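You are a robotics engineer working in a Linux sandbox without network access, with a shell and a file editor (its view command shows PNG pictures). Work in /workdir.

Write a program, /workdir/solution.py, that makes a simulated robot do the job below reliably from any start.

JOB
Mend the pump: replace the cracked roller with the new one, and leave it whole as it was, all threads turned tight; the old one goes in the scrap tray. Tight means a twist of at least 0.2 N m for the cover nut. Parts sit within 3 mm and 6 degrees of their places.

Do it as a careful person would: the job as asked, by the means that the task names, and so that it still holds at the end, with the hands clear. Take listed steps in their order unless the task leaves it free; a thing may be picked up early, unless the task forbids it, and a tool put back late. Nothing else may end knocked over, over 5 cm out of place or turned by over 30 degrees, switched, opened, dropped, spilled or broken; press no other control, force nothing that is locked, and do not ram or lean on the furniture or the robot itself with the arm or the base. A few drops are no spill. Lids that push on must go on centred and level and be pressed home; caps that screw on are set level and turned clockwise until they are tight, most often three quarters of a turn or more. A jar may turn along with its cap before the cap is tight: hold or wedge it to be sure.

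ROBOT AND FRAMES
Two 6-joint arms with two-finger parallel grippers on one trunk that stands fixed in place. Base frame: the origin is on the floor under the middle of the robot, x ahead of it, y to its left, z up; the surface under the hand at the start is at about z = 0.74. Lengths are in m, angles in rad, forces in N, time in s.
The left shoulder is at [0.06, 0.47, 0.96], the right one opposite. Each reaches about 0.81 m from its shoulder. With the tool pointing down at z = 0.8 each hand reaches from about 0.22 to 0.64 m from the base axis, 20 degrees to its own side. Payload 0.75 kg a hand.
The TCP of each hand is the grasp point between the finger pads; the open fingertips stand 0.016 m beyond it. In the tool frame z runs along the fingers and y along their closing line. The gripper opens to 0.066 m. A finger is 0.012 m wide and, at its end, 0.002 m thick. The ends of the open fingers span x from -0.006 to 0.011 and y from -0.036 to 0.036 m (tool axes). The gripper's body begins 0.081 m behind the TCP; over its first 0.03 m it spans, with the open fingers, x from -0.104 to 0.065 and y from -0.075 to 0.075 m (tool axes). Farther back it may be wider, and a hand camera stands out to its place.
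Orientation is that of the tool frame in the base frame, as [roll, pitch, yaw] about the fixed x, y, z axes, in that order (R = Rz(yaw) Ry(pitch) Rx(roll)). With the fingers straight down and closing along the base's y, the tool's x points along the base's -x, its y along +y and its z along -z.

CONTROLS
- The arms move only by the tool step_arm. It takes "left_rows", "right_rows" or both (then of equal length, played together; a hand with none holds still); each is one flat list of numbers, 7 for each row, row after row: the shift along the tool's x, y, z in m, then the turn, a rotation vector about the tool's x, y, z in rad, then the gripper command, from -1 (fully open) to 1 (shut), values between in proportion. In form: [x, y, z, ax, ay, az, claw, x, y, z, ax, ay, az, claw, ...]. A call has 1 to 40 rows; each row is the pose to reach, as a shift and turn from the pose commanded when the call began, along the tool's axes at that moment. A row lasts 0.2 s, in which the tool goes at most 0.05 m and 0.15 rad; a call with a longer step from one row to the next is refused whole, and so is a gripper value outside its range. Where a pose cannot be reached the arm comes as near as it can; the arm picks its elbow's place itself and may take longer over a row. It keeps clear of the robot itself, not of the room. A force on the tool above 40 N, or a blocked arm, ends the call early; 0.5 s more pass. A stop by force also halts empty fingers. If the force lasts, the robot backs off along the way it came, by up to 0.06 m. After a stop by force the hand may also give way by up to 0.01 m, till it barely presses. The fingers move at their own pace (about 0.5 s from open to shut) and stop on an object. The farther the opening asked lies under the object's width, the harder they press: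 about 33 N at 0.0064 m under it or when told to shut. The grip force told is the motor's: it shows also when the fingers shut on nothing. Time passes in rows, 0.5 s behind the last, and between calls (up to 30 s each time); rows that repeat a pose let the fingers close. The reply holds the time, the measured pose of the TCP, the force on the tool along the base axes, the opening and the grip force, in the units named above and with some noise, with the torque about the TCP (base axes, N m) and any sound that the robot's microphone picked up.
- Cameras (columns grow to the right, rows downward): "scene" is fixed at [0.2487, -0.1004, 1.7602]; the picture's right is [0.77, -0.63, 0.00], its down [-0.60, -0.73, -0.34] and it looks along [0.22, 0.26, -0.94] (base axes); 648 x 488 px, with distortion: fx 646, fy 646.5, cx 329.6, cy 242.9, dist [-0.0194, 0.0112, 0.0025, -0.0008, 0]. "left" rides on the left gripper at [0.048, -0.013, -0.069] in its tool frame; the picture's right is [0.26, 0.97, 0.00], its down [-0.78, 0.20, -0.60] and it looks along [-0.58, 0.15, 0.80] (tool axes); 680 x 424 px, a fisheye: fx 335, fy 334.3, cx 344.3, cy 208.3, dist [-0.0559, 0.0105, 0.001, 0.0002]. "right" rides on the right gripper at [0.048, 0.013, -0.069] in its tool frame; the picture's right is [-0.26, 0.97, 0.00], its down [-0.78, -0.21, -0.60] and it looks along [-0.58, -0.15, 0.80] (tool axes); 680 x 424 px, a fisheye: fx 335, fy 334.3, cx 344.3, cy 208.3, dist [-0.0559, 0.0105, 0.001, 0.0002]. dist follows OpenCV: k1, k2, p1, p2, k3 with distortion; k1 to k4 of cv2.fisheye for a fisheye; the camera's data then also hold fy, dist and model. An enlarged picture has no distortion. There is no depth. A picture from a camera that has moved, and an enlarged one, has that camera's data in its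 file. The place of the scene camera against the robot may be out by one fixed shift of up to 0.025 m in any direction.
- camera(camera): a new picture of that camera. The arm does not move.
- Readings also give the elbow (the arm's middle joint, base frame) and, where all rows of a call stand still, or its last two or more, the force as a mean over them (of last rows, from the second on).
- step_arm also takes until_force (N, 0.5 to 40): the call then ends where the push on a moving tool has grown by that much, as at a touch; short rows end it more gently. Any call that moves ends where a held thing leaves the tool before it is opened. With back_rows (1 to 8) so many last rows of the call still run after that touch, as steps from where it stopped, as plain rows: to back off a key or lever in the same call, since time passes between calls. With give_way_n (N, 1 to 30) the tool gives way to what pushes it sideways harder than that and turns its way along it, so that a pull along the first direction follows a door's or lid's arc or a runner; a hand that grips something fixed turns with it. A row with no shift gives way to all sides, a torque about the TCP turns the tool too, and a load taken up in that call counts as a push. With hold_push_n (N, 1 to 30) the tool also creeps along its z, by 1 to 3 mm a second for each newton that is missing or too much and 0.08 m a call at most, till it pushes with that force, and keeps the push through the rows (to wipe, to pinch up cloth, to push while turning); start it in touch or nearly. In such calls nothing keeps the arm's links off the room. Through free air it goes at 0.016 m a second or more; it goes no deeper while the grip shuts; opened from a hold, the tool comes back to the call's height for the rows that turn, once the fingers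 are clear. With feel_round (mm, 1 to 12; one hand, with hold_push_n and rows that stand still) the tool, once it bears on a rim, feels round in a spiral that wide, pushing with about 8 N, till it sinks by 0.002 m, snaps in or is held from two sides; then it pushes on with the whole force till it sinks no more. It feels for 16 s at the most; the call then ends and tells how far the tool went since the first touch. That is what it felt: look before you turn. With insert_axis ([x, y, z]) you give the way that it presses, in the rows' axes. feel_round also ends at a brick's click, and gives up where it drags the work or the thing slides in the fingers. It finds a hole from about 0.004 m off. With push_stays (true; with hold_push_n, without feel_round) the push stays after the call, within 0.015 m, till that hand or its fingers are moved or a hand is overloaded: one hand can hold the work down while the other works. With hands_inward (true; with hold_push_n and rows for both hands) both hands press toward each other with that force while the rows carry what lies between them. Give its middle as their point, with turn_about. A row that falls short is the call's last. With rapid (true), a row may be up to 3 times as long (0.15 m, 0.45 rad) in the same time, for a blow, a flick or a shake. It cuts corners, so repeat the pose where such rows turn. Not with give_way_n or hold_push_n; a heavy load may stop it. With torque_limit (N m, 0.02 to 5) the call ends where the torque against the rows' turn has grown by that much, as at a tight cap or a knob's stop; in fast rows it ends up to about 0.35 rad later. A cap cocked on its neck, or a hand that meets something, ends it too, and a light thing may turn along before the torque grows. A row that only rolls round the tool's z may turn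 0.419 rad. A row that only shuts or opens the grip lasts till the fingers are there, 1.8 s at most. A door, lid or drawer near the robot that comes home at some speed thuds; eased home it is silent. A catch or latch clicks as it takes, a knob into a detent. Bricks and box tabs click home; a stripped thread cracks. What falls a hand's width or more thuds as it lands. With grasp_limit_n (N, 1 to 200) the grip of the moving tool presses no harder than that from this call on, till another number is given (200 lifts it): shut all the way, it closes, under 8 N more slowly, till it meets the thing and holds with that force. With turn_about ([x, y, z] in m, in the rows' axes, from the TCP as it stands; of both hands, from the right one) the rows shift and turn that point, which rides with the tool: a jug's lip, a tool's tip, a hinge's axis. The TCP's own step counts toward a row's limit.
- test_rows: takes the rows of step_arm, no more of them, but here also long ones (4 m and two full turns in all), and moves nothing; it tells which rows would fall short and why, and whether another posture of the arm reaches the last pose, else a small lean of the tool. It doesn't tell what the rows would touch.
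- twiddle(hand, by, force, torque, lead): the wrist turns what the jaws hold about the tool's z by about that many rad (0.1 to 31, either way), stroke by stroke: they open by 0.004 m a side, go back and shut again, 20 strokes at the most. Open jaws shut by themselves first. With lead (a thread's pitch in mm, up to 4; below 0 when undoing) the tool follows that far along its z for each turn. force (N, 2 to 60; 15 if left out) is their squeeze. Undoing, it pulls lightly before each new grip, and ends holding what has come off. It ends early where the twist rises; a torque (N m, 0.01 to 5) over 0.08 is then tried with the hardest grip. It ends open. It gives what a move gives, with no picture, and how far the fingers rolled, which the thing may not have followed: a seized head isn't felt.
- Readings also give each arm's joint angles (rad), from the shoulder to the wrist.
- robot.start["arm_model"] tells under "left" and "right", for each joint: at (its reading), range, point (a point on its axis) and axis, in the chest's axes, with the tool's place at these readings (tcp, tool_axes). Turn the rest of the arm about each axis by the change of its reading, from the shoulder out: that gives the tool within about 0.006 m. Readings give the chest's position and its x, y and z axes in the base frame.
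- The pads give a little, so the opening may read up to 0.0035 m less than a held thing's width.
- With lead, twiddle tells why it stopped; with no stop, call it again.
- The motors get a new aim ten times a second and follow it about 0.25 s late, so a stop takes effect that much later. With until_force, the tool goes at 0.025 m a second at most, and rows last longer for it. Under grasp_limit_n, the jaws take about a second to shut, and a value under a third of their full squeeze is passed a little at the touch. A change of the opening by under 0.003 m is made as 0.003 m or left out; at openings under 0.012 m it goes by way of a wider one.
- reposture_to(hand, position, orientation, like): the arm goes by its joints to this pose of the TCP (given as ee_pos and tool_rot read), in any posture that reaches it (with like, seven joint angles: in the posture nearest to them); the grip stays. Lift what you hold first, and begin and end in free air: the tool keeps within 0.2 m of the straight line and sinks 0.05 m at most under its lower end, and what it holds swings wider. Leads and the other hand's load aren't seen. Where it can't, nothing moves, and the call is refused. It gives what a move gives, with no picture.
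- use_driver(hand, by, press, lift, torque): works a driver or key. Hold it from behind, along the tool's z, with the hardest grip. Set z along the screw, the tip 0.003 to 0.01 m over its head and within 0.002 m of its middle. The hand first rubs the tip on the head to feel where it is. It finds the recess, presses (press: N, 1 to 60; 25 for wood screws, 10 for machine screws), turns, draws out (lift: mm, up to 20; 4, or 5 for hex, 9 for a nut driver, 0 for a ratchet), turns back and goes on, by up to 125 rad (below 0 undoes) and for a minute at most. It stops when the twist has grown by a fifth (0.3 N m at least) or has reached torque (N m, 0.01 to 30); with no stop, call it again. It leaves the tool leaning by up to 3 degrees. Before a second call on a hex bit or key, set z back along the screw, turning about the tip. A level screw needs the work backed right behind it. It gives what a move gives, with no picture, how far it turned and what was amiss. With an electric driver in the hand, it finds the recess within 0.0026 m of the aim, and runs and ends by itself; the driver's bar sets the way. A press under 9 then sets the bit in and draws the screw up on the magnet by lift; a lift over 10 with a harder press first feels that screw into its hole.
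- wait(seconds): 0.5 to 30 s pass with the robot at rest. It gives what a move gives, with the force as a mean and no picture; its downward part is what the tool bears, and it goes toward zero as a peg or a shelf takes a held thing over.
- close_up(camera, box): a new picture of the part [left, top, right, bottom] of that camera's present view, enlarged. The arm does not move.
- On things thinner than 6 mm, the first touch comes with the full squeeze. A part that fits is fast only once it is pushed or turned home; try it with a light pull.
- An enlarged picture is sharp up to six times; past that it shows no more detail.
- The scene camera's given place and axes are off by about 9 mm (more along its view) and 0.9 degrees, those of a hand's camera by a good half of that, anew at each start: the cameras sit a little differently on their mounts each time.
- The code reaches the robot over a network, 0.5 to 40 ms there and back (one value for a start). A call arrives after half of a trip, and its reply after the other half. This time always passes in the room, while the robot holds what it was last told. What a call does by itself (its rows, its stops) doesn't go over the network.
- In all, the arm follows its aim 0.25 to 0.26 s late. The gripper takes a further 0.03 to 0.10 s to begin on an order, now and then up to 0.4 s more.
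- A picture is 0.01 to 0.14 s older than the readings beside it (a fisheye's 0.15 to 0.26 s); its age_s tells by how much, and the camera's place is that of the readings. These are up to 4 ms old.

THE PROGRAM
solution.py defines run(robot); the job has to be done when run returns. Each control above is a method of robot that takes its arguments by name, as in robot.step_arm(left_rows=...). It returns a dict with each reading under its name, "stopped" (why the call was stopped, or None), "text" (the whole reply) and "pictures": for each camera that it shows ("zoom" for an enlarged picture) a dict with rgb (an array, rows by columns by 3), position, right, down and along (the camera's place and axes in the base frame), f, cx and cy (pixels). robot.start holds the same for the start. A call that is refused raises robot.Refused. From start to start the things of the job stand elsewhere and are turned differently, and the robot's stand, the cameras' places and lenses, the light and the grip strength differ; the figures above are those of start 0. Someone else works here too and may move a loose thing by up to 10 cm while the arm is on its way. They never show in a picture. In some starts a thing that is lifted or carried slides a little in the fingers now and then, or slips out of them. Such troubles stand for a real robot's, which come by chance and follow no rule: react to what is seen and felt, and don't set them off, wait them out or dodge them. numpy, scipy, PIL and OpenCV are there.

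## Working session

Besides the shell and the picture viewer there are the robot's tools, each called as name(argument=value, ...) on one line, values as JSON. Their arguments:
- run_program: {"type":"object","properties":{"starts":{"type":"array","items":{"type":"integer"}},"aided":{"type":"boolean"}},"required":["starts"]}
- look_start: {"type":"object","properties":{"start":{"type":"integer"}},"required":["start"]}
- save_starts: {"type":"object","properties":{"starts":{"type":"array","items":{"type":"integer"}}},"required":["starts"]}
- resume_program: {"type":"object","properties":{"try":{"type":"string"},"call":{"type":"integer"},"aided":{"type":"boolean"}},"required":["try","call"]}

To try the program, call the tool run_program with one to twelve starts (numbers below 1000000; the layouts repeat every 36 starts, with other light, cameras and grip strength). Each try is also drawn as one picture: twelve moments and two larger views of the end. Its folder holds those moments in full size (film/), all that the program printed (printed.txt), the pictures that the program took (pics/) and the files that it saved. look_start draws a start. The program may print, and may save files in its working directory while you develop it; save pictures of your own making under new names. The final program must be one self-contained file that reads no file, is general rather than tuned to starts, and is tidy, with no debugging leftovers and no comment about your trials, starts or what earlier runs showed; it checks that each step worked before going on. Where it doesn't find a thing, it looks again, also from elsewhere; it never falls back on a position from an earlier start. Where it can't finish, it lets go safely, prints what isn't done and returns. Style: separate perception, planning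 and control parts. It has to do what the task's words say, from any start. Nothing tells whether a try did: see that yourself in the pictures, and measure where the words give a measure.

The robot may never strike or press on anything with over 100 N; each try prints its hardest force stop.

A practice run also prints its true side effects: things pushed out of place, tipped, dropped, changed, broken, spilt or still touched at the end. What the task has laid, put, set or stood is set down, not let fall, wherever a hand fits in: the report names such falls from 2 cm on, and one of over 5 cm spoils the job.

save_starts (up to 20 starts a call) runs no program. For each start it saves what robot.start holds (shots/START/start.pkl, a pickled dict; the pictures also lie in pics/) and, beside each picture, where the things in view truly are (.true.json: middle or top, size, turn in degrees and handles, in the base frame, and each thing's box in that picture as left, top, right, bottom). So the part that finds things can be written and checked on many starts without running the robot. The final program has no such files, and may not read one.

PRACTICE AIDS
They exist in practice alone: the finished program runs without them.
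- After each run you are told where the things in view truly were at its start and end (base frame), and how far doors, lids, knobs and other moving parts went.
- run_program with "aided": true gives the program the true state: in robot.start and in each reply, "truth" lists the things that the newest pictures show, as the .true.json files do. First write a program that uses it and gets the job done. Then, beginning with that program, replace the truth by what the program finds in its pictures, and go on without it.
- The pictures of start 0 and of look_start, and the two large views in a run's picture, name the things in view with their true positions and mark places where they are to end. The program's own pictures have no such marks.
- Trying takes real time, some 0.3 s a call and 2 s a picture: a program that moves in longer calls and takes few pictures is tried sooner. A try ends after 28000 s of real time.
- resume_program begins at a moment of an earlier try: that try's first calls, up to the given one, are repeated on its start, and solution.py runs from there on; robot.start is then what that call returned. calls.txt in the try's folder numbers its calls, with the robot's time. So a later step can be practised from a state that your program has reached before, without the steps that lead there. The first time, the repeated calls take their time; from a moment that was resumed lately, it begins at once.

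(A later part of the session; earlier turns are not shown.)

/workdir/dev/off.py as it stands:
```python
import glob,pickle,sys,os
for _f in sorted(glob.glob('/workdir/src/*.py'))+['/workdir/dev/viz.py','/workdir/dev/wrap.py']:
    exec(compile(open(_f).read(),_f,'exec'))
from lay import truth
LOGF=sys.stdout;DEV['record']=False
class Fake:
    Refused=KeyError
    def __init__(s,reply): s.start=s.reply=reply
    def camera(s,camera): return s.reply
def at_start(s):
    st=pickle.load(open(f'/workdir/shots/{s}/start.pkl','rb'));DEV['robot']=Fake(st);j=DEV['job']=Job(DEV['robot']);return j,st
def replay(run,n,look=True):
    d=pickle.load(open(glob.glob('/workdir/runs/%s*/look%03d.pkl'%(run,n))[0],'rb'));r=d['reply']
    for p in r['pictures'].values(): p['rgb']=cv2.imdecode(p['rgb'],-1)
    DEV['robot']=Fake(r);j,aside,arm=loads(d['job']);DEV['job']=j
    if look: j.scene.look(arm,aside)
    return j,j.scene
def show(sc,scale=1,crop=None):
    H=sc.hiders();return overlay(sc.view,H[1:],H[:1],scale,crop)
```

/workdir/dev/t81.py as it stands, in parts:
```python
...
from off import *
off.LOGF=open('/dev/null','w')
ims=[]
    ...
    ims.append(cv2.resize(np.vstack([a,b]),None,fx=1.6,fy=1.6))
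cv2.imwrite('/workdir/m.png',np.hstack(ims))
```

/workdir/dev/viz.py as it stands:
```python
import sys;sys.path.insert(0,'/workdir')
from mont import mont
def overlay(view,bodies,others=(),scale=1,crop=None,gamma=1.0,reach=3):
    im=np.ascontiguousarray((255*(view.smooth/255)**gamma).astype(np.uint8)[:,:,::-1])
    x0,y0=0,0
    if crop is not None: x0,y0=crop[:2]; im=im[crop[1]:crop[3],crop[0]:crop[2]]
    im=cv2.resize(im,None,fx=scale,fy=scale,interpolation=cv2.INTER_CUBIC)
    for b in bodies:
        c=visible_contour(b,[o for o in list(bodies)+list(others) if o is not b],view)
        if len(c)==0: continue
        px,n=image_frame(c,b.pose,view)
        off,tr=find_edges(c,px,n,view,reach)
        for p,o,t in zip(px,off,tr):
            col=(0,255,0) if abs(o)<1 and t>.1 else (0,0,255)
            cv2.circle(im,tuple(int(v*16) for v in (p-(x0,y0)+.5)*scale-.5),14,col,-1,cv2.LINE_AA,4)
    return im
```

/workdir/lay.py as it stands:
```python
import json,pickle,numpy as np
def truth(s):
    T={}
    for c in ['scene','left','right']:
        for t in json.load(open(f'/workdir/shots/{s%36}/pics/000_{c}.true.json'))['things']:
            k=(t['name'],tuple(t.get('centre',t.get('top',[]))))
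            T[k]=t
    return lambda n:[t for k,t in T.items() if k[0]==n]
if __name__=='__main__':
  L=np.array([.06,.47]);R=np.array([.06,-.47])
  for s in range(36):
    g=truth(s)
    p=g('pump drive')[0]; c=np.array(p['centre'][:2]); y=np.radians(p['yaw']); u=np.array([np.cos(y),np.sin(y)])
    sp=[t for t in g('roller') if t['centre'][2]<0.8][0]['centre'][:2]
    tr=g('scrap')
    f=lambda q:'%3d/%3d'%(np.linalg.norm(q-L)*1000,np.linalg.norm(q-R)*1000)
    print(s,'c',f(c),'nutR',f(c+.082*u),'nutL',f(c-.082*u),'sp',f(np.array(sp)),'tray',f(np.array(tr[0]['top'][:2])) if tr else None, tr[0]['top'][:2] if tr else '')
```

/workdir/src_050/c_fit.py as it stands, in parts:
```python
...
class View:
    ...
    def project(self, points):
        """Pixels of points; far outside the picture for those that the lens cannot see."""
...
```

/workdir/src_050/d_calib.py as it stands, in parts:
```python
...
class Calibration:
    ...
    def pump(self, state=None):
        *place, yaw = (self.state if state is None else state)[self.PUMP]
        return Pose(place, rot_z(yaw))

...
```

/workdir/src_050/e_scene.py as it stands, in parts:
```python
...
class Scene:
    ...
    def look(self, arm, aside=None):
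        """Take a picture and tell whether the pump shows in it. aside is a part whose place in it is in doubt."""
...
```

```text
truly, at the end (base frame, m): pump drive middle [0.483, 0.132, 0.821], turned -102.0 degrees; roller middle [0.459, 0.137, 0.847], turned 172.0 degrees; roller middle [0.491, 0.108, 0.847], turned -102.0 degrees; roller middle [0.5, 0.151, 0.847], turned -102.0 degrees; roller plate middle [0.483, 0.132, 0.872], turned 138.0 degrees; pump cover middle [0.484, 0.132, 0.884], turned 78.0 degrees; shaft cap middle [0.483, 0.132, 0.891], turned -114.0 degrees; cover nut middle [0.5, 0.212, 0.859], turned -4.0 degrees; cover nut middle [0.472, 0.064, 0.861], turned 102.0 degrees; cracked roller middle [0.486, -0.051, 0.769], turned -50.0 degrees; scrap top [0.485, -0.054, 0.754], turned 159.0 degrees; sample label middle [0.486, -0.285, 0.815], turned -90.0 degrees; brown mailer left inner wall middle [0.365, -0.381, 0.741], turned to 0.0 degrees (shut 90.0, open 0.0); brown mailer left wall top middle [0.365, -0.415, 0.741], turned to 0.0 degrees (shut 90.0, open 0.0); brown mailer left front ear middle [0.268, -0.455, 0.741], turned to -0.0 degrees (shut 90.0, open 0.0); brown mailer left outer wall middle [0.365, -0.45, 0.741], turned to 0.0 degrees (shut 90.0, open 0.0)
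truly, parts that move: brown mailer left inner wall turns from 90 (shut) to 0 (open) degrees: 0 at the start, 0 to 0 on the way, 0 at the end; brown mailer left wall top turns from 90 (shut) to 0 (open) degrees: 0 at the start, 0 to 0 on the way, 0 at the end; brown mailer left front ear turns from 90 (shut) to 0 (open) degrees: -0 at the start, -0 to -0 on the way, -0 at the end; brown mailer left outer wall turns from 90 (shut) to 0 (open) degrees: 0 at the start, 0 to 0 on the way, 0 at the end
Could not screw on the right cover nut: the right cover nut is not to be found. Not done: screw on the right cover nut; leave the pump near its place; tighten the left cover nut; put the cracked roller in the scrap tray.

start 193: the program ran to its end; ended at 1028 s after 463 calls; force stops 0; side effects: none; picture: runs/051_start193/film.png
truly, at the start (base frame, m): pump drive middle [0.421, 0.344, 0.821], turned -102.0 degrees; roller middle [0.286, 0.413, 0.765], turned 140.0 degrees; roller middle [0.428, 0.321, 0.847], turned -102.0 degrees; roller plate middle [0.421, 0.344, 0.872], turned -102.0 degrees; pump cover middle [0.421, 0.344, 0.884], turned -102.0 degrees; shaft cap middle [0.421, 0.344, 0.891], turned -102.0 degrees; cover nut middle [0.438, 0.424, 0.858], turned -102.0 degrees; cover nut middle [0.403, 0.264, 0.858], turned -102.0 degrees; cracked roller middle [0.396, 0.35, 0.847], turned -102.0 degrees; scrap top [0.338, 0.085, 0.754], turned 36.0 degrees; brown mailer left back ear middle [0.412, -0.405, 0.741], turned to 0.0 degrees (shut 90.0, open 0.0); brown mailer back wall middle [0.413, -0.54, 0.741], turned to -0.0 degrees (shut 90.0, open 0.0); brown mailer left outer wall middle [0.315, -0.4, 0.741], turned to 0.0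 degrees (shut 90.0, open 0.0); brown mailer middle [0.315, -0.54, 0.741], turned -90.0 degrees; brown mailer left lid wing middle [0.511, -0.419, 0.741], turned to 0.0 degrees (shut 90.0, open 0.0); brown mailer left wall top middle [0.315, -0.365, 0.741], turned to 0.0 degrees (shut 90.0, open 0.0)
truly, at the end (base frame, m): pump drive middle [0.419, 0.344, 0.821], turned -103.0 degrees; roller middle [0.395, 0.349, 0.847], turned 141.0 degrees; roller middle [0.436, 0.362, 0.847], turned -103.0 degrees; roller plate middle [0.407, 0.295, 0.867], turned -128.0 degrees; pump cover middle [0.287, 0.189, 0.789], turned 10.0 degrees; shaft cap middle [0.438, 0.189, 0.758], turned -13.0 degrees; cover nut middle [0.268, 0.287, 0.758], turned 97.0 degrees; cover nut middle [0.285, 0.342, 0.758], turned 32.0 degrees; cracked roller middle [0.34, 0.084, 0.769], turned -144.0 degrees; scrap top [0.339, 0.085, 0.754], turned 36.0 degrees; sample label middle [0.436, -0.235, 0.815], turned -90.0 degrees; brown mailer left wall top middle [0.315, -0.365, 0.741], turned to 0.0 degrees (shut 90.0, open 0.0); brown mailer left inner wall middle [0.315, -0.331, 0.741], turned to 0.0 degrees (shut 90.0, open 0.0); brown mailer left outer wall middle [0.315, -0.4, 0.741], turned to 0.0 degrees (shut 90.0, open 0.0); brown mailer left front ear middle [0.218, -0.405, 0.741], turned to -0.0 degrees (shut 90.0, open 0.0); brown mailer left back ear middle [0.412, -0.405, 0.741], turned to 0.0 degrees (shut 90.0, open 0.0)
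truly, parts that move: brown mailer left back ear turns from 90 (shut) to 0 (open) degrees: 0 at the start, 0 to 0 on the way, 0 at the end; brown mailer back wall turns from 90 (shut) to 0 (open) degrees: -0 at the start, -0 to -0 on the way, -0 at the end; brown mailer left outer wall turns from 90 (shut) to 0 (open) degrees: 0 at the start, 0 to 0 on the way, 0 at the end; brown mailer left lid wing turns from 90 (shut) to 0 (open) degrees: 0 at the start, 0 to 0 on the way, 0 at the end; brown mailer left wall top turns from 90 (shut) to 0 (open) degrees: 0 at the start, 0 to 0 on the way, 0 at the end; brown mailer left inner wall turns from 90 (shut) to 0 (open) degrees: 0 at the start, 0 to 0 on the way, 0 at the end; brown mailer left front ear turns from 90 (shut) to 0 (open) degrees: -0 at the start, -0 to -0 on the way, -0 at the end
Could not fit the roller plate: the roller plate is not to be found. Not done: fit the roller plate; fit the shaft cap; fit the cover; put on the left cover nut; screw on the right cover nut; leave the pump near its place; tighten the left cover nut; put the cracked roller in the scrap tray.
```

```bash
cd /workdir
for d in runs/051*; do echo "== $(basename $d)"; grep -n "INJECT drop\|MISHAP\|thud" $d/log.txt | cut -c1-150 | awk 'NR<=9'; done
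```

```text
== 051_start180
134:  INJECT drop cover at [-158.5  -22.9  266.7]
135:MISHAP Mishap('injected drop') t=400
945: INJECT drop roller plate at [-143.    18.8  185.6]
946: ! t=1096.4 None thud False w 29.7 F [-3.   2.  -1.6]
947:MISHAP Mishap('injected drop') t=1096
1034:MISHAP Mishap('the cover is no longer where it was') t=1197
1176:MISHAP Mishap('there is no way to get at the cover') t=1283
1185:MISHAP Mishap('there is no way to get at the cover') t=1295
1194:MISHAP Mishap('there is no way to get at the cover') t=1307
== 051_start181
179:  INJECT drop roller plate at [-209.9  -21.1  160.8]
180:  ! t=505.0 None thud False w 29.9 F [0.9 0.6 0.7]
181:MISHAP Mishap('injected drop') t=505
332: INJECT drop cover at [187.2 -24.7 230.5]
333:MISHAP Mishap('injected drop') t=712
471: INJECT drop right cover nut at [-85.8 130.5 153.1]
472:MISHAP Mishap('injected drop') t=934
== 051_start182
131:  INJECT drop cover at [-36.7 -15.2 264.4]
132:MISHAP Mishap('injected drop') t=410
241:MISHAP Mishap('stopped in row 5 (left hand): the force on the tool passed its limit at 52 N (the readings are from after the stop); the commanded 
250:MISHAP Mishap('stopped in row 2 (left hand): the force on the tool passed its limit at 41 N (the readings are from after the stop); the commanded 
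259:MISHAP Mishap('stopped in row 2 (left hand): the force on the tool passed its limit at 41 N (the readings are from after the stop); the commanded 
268:MISHAP Mishap('stopped in row 2 (left hand): the force on the tool passed its limit at 43 N (the readings are from after the stop); the commanded 
277:MISHAP Mishap('stopped in row 2 (left hand): the force on the tool passed its limit at 41 N (the readings are from after the stop); the commanded 
286:MISHAP Mishap('stopped in row 2 (left hand): the force on the tool passed its limit at 43 N (the readings are from after the stop); the commanded 
== 051_start183
271: INJECT drop roller plate at [-228.6   51.3  154.8]
272:MISHAP Mishap('injected drop') t=618
313:MISHAP Mishap('stopped in row 5 (left hand): the held thing left the tool; the commanded pose is now the measured one') t=674
413: INJECT drop cover at [152.2 -36.5 271.4]
414: ! t=818.4 None thud False w 22.4 F [ 4.6 -4.9  1.2]
415:MISHAP Mishap('injected drop') t=818
524: INJECT drop right cover nut at [  44.9 -135.1  211.4]
525: ! t=1022.4 None thud False w 33.0 F [ 0.  -1.4 -3. ]
526:MISHAP Mishap('injected drop') t=1022
== 051_start184
72:  INJECT drop right cover nut at [ 81.8   1.1 216.2]
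73:MISHAP Mishap('injected drop') t=232
229:  INJECT drop cover at [-141.4   66.8  260.7]
230:  ! t=636.0 None thud False w 22.4 F [-2.4  0.3 -0.4]
231:MISHAP Mishap('injected drop') t=636
287:  INJECT drop roller plate at [ 62.3   1.5 185. ]
288:MISHAP Mishap('injected drop') t=709
== 051_start185
116:  INJECT drop left cover nut at [-144.6  -87.1  129.9]
117:  ! t=389.2 None thud False w 33.4 F [ 0.5 -0.7  1.8]
118:MISHAP Mishap('injected drop') t=389
163:  INJECT drop cover at [-175.6   96.9  168.2]
164:MISHAP Mishap('injected drop') t=445
202:MISHAP Mishap('stopped in row 10 (left hand): the force on the tool passed its limit at 40 N (the readings are from after the stop); the commanded
== 051_start186
133:  INJECT drop cover at [-145.9  -18.2  265.4]
134:MISHAP Mishap('injected drop') t=431
== 051_start187
76:  INJECT drop right cover nut at [   0.9 -139.7  184.2]
77:  ! t=238.4 None thud False w 32.9 F [ 0.3 -0.1  1.2]
78:MISHAP Mishap('injected drop') t=238
160:  INJECT drop cover at [-60.5  74.5 269.2]
161:MISHAP Mishap('injected drop') t=494
257:  INJECT drop roller plate at [-27.8  14.2 196.2]
258:MISHAP Mishap('injected drop') t=595
== 051_start189
115:  INJECT drop left cover nut at [-156.2  -38.   223.5]
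116:  ! t=356.6 None thud False w 33.3 F [ 2.9 -1.9  0.4]
117:MISHAP Mishap('injected drop') t=357
187:  INJECT drop roller plate at [-237.2 -114.2  180.1]
188:  ! t=460.6 None thud False w 29.9 F [-0.4  0.   0.8]
189:MISHAP Mishap('injected drop') t=461
337: INJECT drop cover at [-183.1   66.   267.9]
338: ! t=668.9 None thud False w 22.3 F [ 4.7 -2.2  1.6]
339:MISHAP Mishap('injected drop') t=669
== 051_start190
72:  INJECT drop right cover nut at [  39.5 -136.2  187. ]
73:  ! t=241.4 None thud False w 33.1 F [-0.2  0.5  2.1]
74:MISHAP Mishap('injected drop') t=241
156:  INJECT drop cover at [-88.4 -19.2 266.9]
157:MISHAP Mishap('injected drop') t=463
251:  INJECT drop roller plate at [-126.    -2.2  194.8]
252:MISHAP Mishap('injected drop') t=560
285:  ! t=608.3 stopped in row 6 (left hand): the held thing left the tool; the commanded pose is now the measured one thud False w 0.0 F [-0.1 -0.6  
286:MISHAP Mishap('stopped in row 6 (left hand): the held thing left the tool; the commanded pose is now the measured one') t=608
== 051_start191
133:  INJECT drop cover at [ -41.  -148.5  250.5]
134:  ! t=417.3 None thud False w 22.3 F [ 0.9 -0.9  1.6]
135:MISHAP Mishap('injected drop') t=417
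208:  INJECT drop roller plate at [ 98.7 -87.  197.5]
209:MISHAP Mishap('injected drop') t=486
611: INJECT drop right cover nut at [ 80.2  -2.3 213.2]
612: ! t=1195.1 None thud False w 33.0 F [-5.5  5.9 -2.1]
613:MISHAP Mishap('injected drop') t=1195
== 051_start193
250: INJECT drop roller plate at [ -0.8  -0.9 194.5]
251:MISHAP Mishap('injected drop') t=578
```

```bash
cd /workdir; f(){ sed -n "$2" runs/051_start$1/log.txt | grep -v "\. fit\|  v " | cut -c1-170; }; echo 182; f 182 131,241p | awk 'NR<=60'; echo 185; f 185 163,215p
```

```text
182
  INJECT drop cover at [-36.7 -15.2 264.4]
MISHAP Mishap('injected drop') t=410
> get_clear t=410
 > search t=412
  # look 27 True 1 0.81/330 m253 d[-0.4 -0.7 -0.1] [ 0.  -0.1  0. ]
> find cover t=416
 # look 28 True 1 0.86/480 m396 d[ 0.1 -0.2 -0.4] [ 0.1 -0.  -0. ]
 = see_on_bench cover?@-10 -> True TRUE [ -9. -32.  98.] y13 t25 | est [-43.9 197.6  -9.6] y155 t0.1
 # look 29 False 2 0.00/0 m0 d[0. 0. 0.] [0. 0. 0.]
 = see_on_bench cover?@-10 -> False 
 # look 30 True 1 0.77/414 m245 d[-0.3 -0.8  0.3] [-0.1 -0.   0.1]
 = see_on_bench cover?@-10 -> False 
 # look 31 True 1 0.92/265 m241 d[ 0.2  0.1 -0.5] [-0.  -0.  -0.3]
 = see_on_bench cover?@-10 -> True TRUE [ -9. -32.  98.] y13 t25 | est [-36.4 198.2  -9.5] y159 t0.0
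 # look 32 False 2 1.00/24 m24 d[ 0.4 -0.6  0.1] [-0.  -0.   0.1]
 = see_on_bench cover?@-10 -> False 
 # look 33 True 1 0.93/328 m304 d[ 0.7 -0.9  0.3] [-0. -0.  0.]
 = see_on_bench cover?@-10 -> True TRUE [ -9. -32.  98.] y13 t25 | est [-51.5 195.1  -9.9] y152 t0.0
 # look 34 False 2 1.00/18 m18 d[ 0. -0.  0.] [-0. -0.  0.]
 = see_on_bench cover?@-10 -> False 
 # look 35 True 1 0.89/379 m313 d[-1.   1.  -0.2] [-0. -0.  0.]
 = see_on_bench cover?@-10 -> False 
 # look 36 True 1 0.91/531 m469 d[ 1.2  0.9 -0.2] [ 0.1 -0.3  0.1]
 = see_on_bench cover? -> True TRUE [ -9. -32.  98.] y13 t25 | est [-83.8 -80.1  -1.3] y-169 t0.6
 # look 37 True 1 0.82/315 m239 d[-0.2 -0.  -0.1] [-0.   0.1 -0.1]
 = see_on_bench cover?@-10 -> True TRUE [ -9. -32.  98.] y13 t25 | est [-52.  199.5 -13.9] y150 t0.1
STEP 4 take off the cover t=474.1
STEP 5 take off the shaft cap t=474.1
> take_from_pump shaft cap t=474
 # look 38 True 1 0.83/268 m173 d[ 0.2 -0.1  0.2] [-0.  -0.   0.1]
 ! t=480.4 stopped in row 5 (left hand): the force on the tool passed its limit at 52 N (the readings are from after the stop); the commanded pose is now the measured one
 ~ settle 2s [17.5 26.5 25.9] [ 0.5 -1.8  1.9]
MISHAP Mishap('stopped in row 5 (left hand): the force on the tool passed its limit at 52 N (the readings are from after the stop); the commanded pose is now the measured
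185
  INJECT drop cover at [-175.6   96.9  168.2]
MISHAP Mishap('injected drop') t=445
> get_clear t=445
 > search t=447
  # look 28 True 1 0.95/473 m444 d[ 0.3 -1.3 -0.3] [-0.  -0.1  0.1]
> find cover t=453
 # look 29 True 1 0.96/519 m492 d[-0.2  0.  -0.4] [-0.  -0.1  0. ]
 = see_on_bench cover?@-10 -> True TRUE [-174.   97.   -0.] y22 t0 | est [149.  256.4 -10.1] y137 t0.1
 # look 30 False 2 1.00/31 m31 d[-0.1  0.   0. ] [-0. -0. -0.]
 = see_on_bench cover?@-10 -> True TRUE [-174.   97.   -0.] y22 t0 | est [152.8 267.5 -14.7] y149 t0.1
STEP 4 take off the cover t=460.5
STEP 5 take off the shaft cap t=460.5
> take_from_pump shaft cap t=460
 # look 31 True 1 0.98/296 m282 d[0.3 0.3 0.3] [-0.  -0.1  0.1]
 # look 32 True 1 0.97/240 m221 d[-0.   0.2  0.1] [ 0.  -0.1 -0. ]
 = hold shaft cap -> None TRUE [  0.   0. 134.] y0 t0 | est [ -0.1   0.  133. ] y0 t0.0
 > draw_off shaft cap t=476
  ! t=477.5 None pop False w 23.2 F [ 2.1 -2.2 -2.3]
> park shaft cap t=481
 = parking shaft cap None -> [408. 297. 751.] TRUE [ -0.  -1. 157.] y0 t0 | est [ -0.3  -0.7 156.6] y0 t0.2
 > set_down shaft cap [407.9 297.5 769.4] t=481
  ! t=489.1 stopped in row 10 (left hand): the force on the tool passed its limit at 40 N (the readings are from after the stop); the commanded pose is now the measured o
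MISHAP Mishap('stopped in row 10 (left hand): the force on the tool passed its limit at 40 N (the readings are from after the stop); the commanded pose is now the measure
> get_clear t=489
 > search t=490
  # look 33 True 1 0.99/247 m243 d[-0.4 -0.4 -0.2] [-0.  0. -0.]
 > park shaft cap t=495
  = parking shaft cap None -> [399. 297. 751.] TRUE [-38. -92. 279.] y-6 t4 | est [-37.8 -92.5 276.5] y-6 t0.7
  > set_down shaft cap [398.9 297.5 769.4] t=495
   ! t=502.7 stopped in row 9 (left hand): the force on the tool passed its limit at 46 N (the readings are from after the stop); the commanded pose is now the measured o
> get_clear t=503
 > search t=504
  # look 34 True 1 0.99/237 m232 d[ 0.  -0.2 -0.2] [-0.   0.   0.1]
 > park shaft cap t=509
  = parking shaft cap None -> [399.  297.  751.1] TRUE [-38. -93. 280.] y-6 t5 | est [-38.5 -92.9 277.7] y-7 t0.9
  > set_down shaft cap [398.9 297.5 769.5] t=509
```

```bash
cd /workdir
for s in 180 182 185 186 184 187 190; do echo == $s; awk '/> find cover/{p=1} p&&/^STEP/{p=0} p' runs/051_start$s/log.txt | awk '/# look/{l=$3; best=""; bm=-999} /\. fit/{m=substr($6,2)+0; if(m>bm){bm=m;best=$5" "$6}} /see_on_bench/{sub(/.*-> /,""); print l, best, substr($0,1,90)}' | awk 'NR<=16'; done
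```

```text
== 180
27 0.77/97 m66 True TRUE [-222.  113.   -0.] y50 t156 | est [-11.1 309.7  -9.7] y147 t0.0
28 0.66/83 m16 False 
29 0.74/93 m30 False 
30 0.79/99 m72 True TRUE [-222.  113.   -0.] y50 t156 | est [ -0.  309.5  -9.9] y156 t0.0
31 0.73/66 m40 False 
32 0.89/112 m92 True TRUE [-222.  113.   -0.] y50 t156 | est [-450.7  224.6   -8.3] y-172 t0.1
33  False 
34 0.56/70 m1 False 
35 0.56/70 m-3 False 
36 0.83/105 m84 True TRUE [-222.  113.   -0.] y50 t156 | est [-13.9 310.3  -9.9] y146 t0.0
37 0.70/88 m24 False 
38 0.61/77 m7 False 
39 0.78/98 m67 True TRUE [-222.  113.   -0.] y50 t156 | est [-389.2  234.6   -9.7] y174 t0.1
40  False 
41 0.83/105 m79 True TRUE [-222.  113.   -0.] y50 t156 | est [-27.3 310.7 -11.5] y140 t0.2
42 0.64/81 m26 False 
== 182
28 0.77/97 m68 True TRUE [ -9. -32.  98.] y13 t25 | est [-43.9 197.6  -9.6] y155 t0.1
29  False 
30 0.75/95 m16 False 
31 0.79/99 m72 True TRUE [ -9. -32.  98.] y13 t25 | est [-36.4 198.2  -9.5] y159 t0.0
32  False 
33 0.79/100 m72 True TRUE [ -9. -32.  98.] y13 t25 | est [-51.5 195.1  -9.9] y152 t0.0
34 0.56/59 m-3 False 
35 0.73/51 m32 False 
36 0.74/78 m51 True TRUE [ -9. -32.  98.] y13 t25 | est [-83.8 -80.1  -1.3] y-169 t0.6
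37 0.78/98 m69 True TRUE [ -9. -32.  98.] y13 t25 | est [-52.  199.5 -13.9] y150 t0.1
== 185
29 0.86/108 m82 True TRUE [-174.   97.   -0.] y22 t0 | est [149.  256.4 -10.1] y137 t0.1
30 0.73/92 m56 True TRUE [-174.   97.   -0.] y22 t0 | est [152.8 267.5 -14.7] y149 t0.1
== 186
28 0.78/54 m39 False 
29 0.81/62 m43 False 
30 0.90/55 m49 False 
31 0.75/95 m61 True TRUE [-232.   39.   10.] y72 t96 | est [-440.8  205.2  -11.4] y-173 t0.1
32  False 
33 0.60/75 m7 False 
34 0.62/45 m16 False 
35 0.71/89 m51 False 
36 0.42/53 m-21 False 
37 0.78/98 m63 True TRUE [-232.   39.   10.] y72 t96 | est [-316.6  267.    -9.4] y128 t0.0
38  False 
39 0.57/72 m15 False 
40 0.81/50 m29 False 
41 0.65/82 m31 False 
44 0.98/123 m118 True TRUE [-232.   39.   10.] y72 t96 | est [-334.7  271.9   -9.5] y126 t0.0
45  False 
== 184
49 0.78/98 m70 True TRUE [-327.  189.    7.] y65 t85 | est [-62.5 278.6 -10.2] y165 t0.1
50 0.72/91 m54 True TRUE [-327.  189.    7.] y65 t85 | est [-90.6 300.7 -18.8] y172 t0.5
== 187
31 0.76/96 m46 False 
32 0.79/100 m74 True TRUE [-78. 297.  -0.] y-27 t96 | est [-104.9  254.4  -10.2] y172 t0.1
33 0.63/79 m28 False 
34 0.90/113 m94 True TRUE [-78. 297.  -0.] y-27 t96 | est [-288.3 -154.5  -10. ] y157 t0.0
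35 0.86/70 m59 True TRUE [-78. 297.  -0.] y-27 t96 | est [-56.1  47.9  78. ] y95 t0.0
== 190
31 0.92/93 m85 True TRUE [-181.   79.   10.] y67 t96 | est [-193.1   69.4   -0. ] y88 t0.1
32 0.57/72 m3 False 
33 0.54/68 m6 False 
34 0.75/94 m58 True TRUE [-181.   79.   10.] y67 t96 | est [-211.1 -229.2  -10.5] y173 t0.1
35 0.89/65 m51 True TRUE [-181.   79.   10.] y67 t96 | est [128.5 -21.3  -2.2] y87 t0.1
```

```bash
cd /workdir/dev; cat > vw.py <<'E'
# python3 vw.py cols scale run:look[:crop] ...   raw pictures with overlay
import off,sys
from off import *
off.LOGF=open('/dev/null','w')
cols,scale=int(sys.argv[1]),float(sys.argv[2]);ims=[]
for a in sys.argv[3:]:
    r,n,*c=a.split(':');j,sc=replay(r if '_' in r else '051_start'+r,int(n))
    im=show(sc) if 'o' in c else np.clip(sc.view.smooth[...,::-1],0,255).astype(np.uint8)
    if 'p' in c:
        x,y=sc.view.project(sc.pump((0,0,.1))).astype(int);x=np.clip(x,136,544);y=np.clip(y,85,339);im=im[y-85:y+85,x-136:x+136]
    im=cv2.resize(im,(int(680*scale),int(424*scale)),interpolation=cv2.INTER_CUBIC);cv2.putText(im,a,(5,15),0,.5,(0,255,255),1);ims.append(im)
while len(ims)%cols: ims.append(0*ims[0])
cv2.imwrite('/workdir/m.png',np.vstack([np.hstack(ims[i:i+cols]) for i in range(0,len(ims),cols)]))
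E
python3 vw.py 2 1 185:29 185:30 182:28 182:37
```

```text
(no output)
```

View /workdir/m.png

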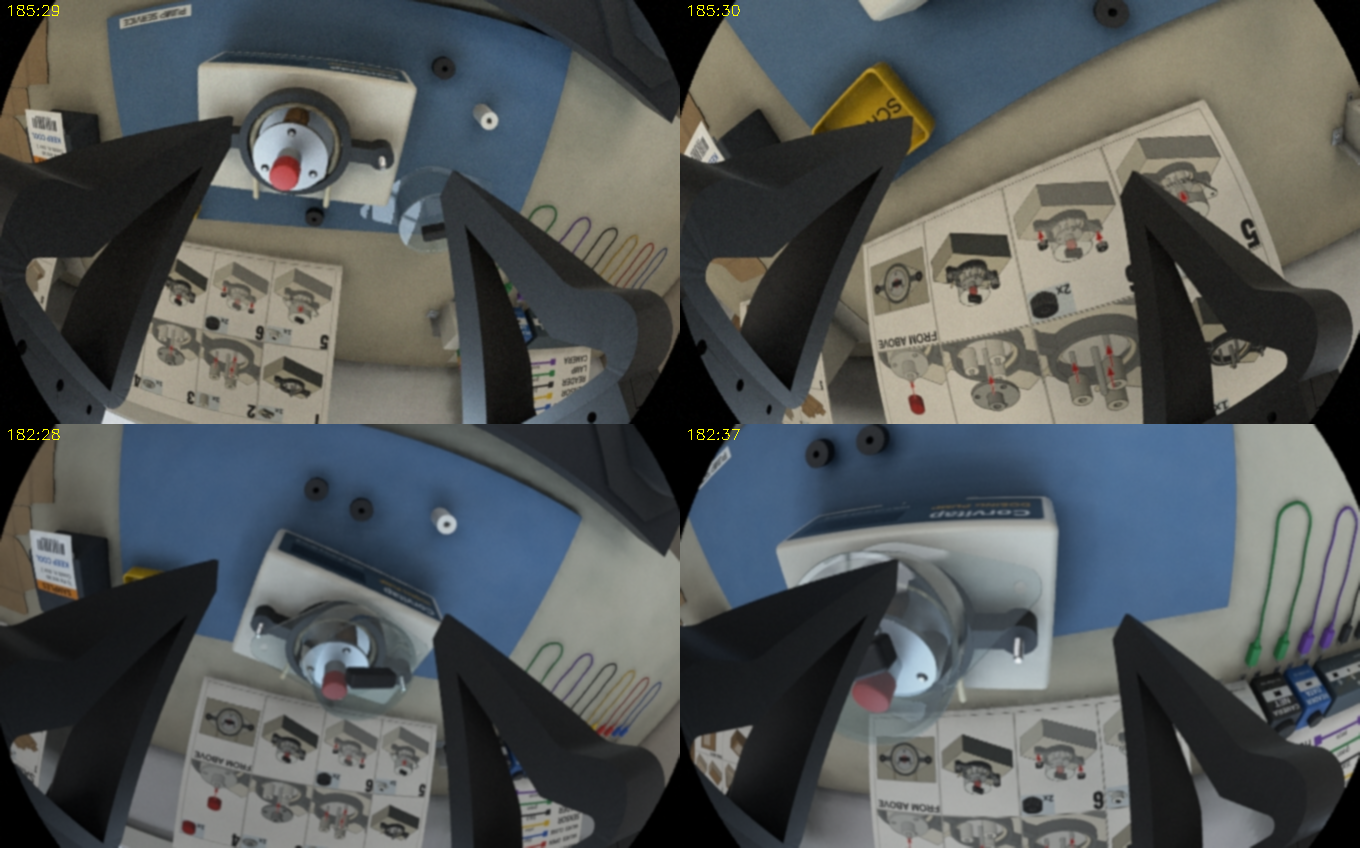

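```bash
cd /workdir; for s in 184 187 193; do awk '/> find roller plate/{p=1} p&&/# look/{print $3; n++} n>=3{exit}' runs/051_start$s/log.txt | tr '\n' ' '; echo; done;  awk '/INJECT drop right/{p=1} p&&/# look/{print $3; n++} n>=16{exit}' runs/051_start191/log.txt | tr '\n' ' '
```

```text
57 58 59 
42 43 44 
49 50 51 
128 129 130 131 132 133 134 135 136 137 138 139 140 141 142 143 
```

```bash
cd /workdir; ls; wc -l src/*.py
```

```text
build.py
cl.sh
dev
lay.py
lg.sh
m.png
m2.png
mont.py
pics
runs
shots
sm.sh
solution.py
src
src_037
src_041
src_046
src_047
src_048
src_049
src_050
start0
   107 src/a_geometry.py
    57 src/a_kin.py
   361 src/b_shapes.py
   182 src/c_fit.py
    94 src/c_search.py
    81 src/d_calib.py
   294 src/e_scene.py
   282 src/f_plan.py
   148 src/g_arm.py
   379 src/h_hand.py
   181 src/i_job.py
  2166 total
```

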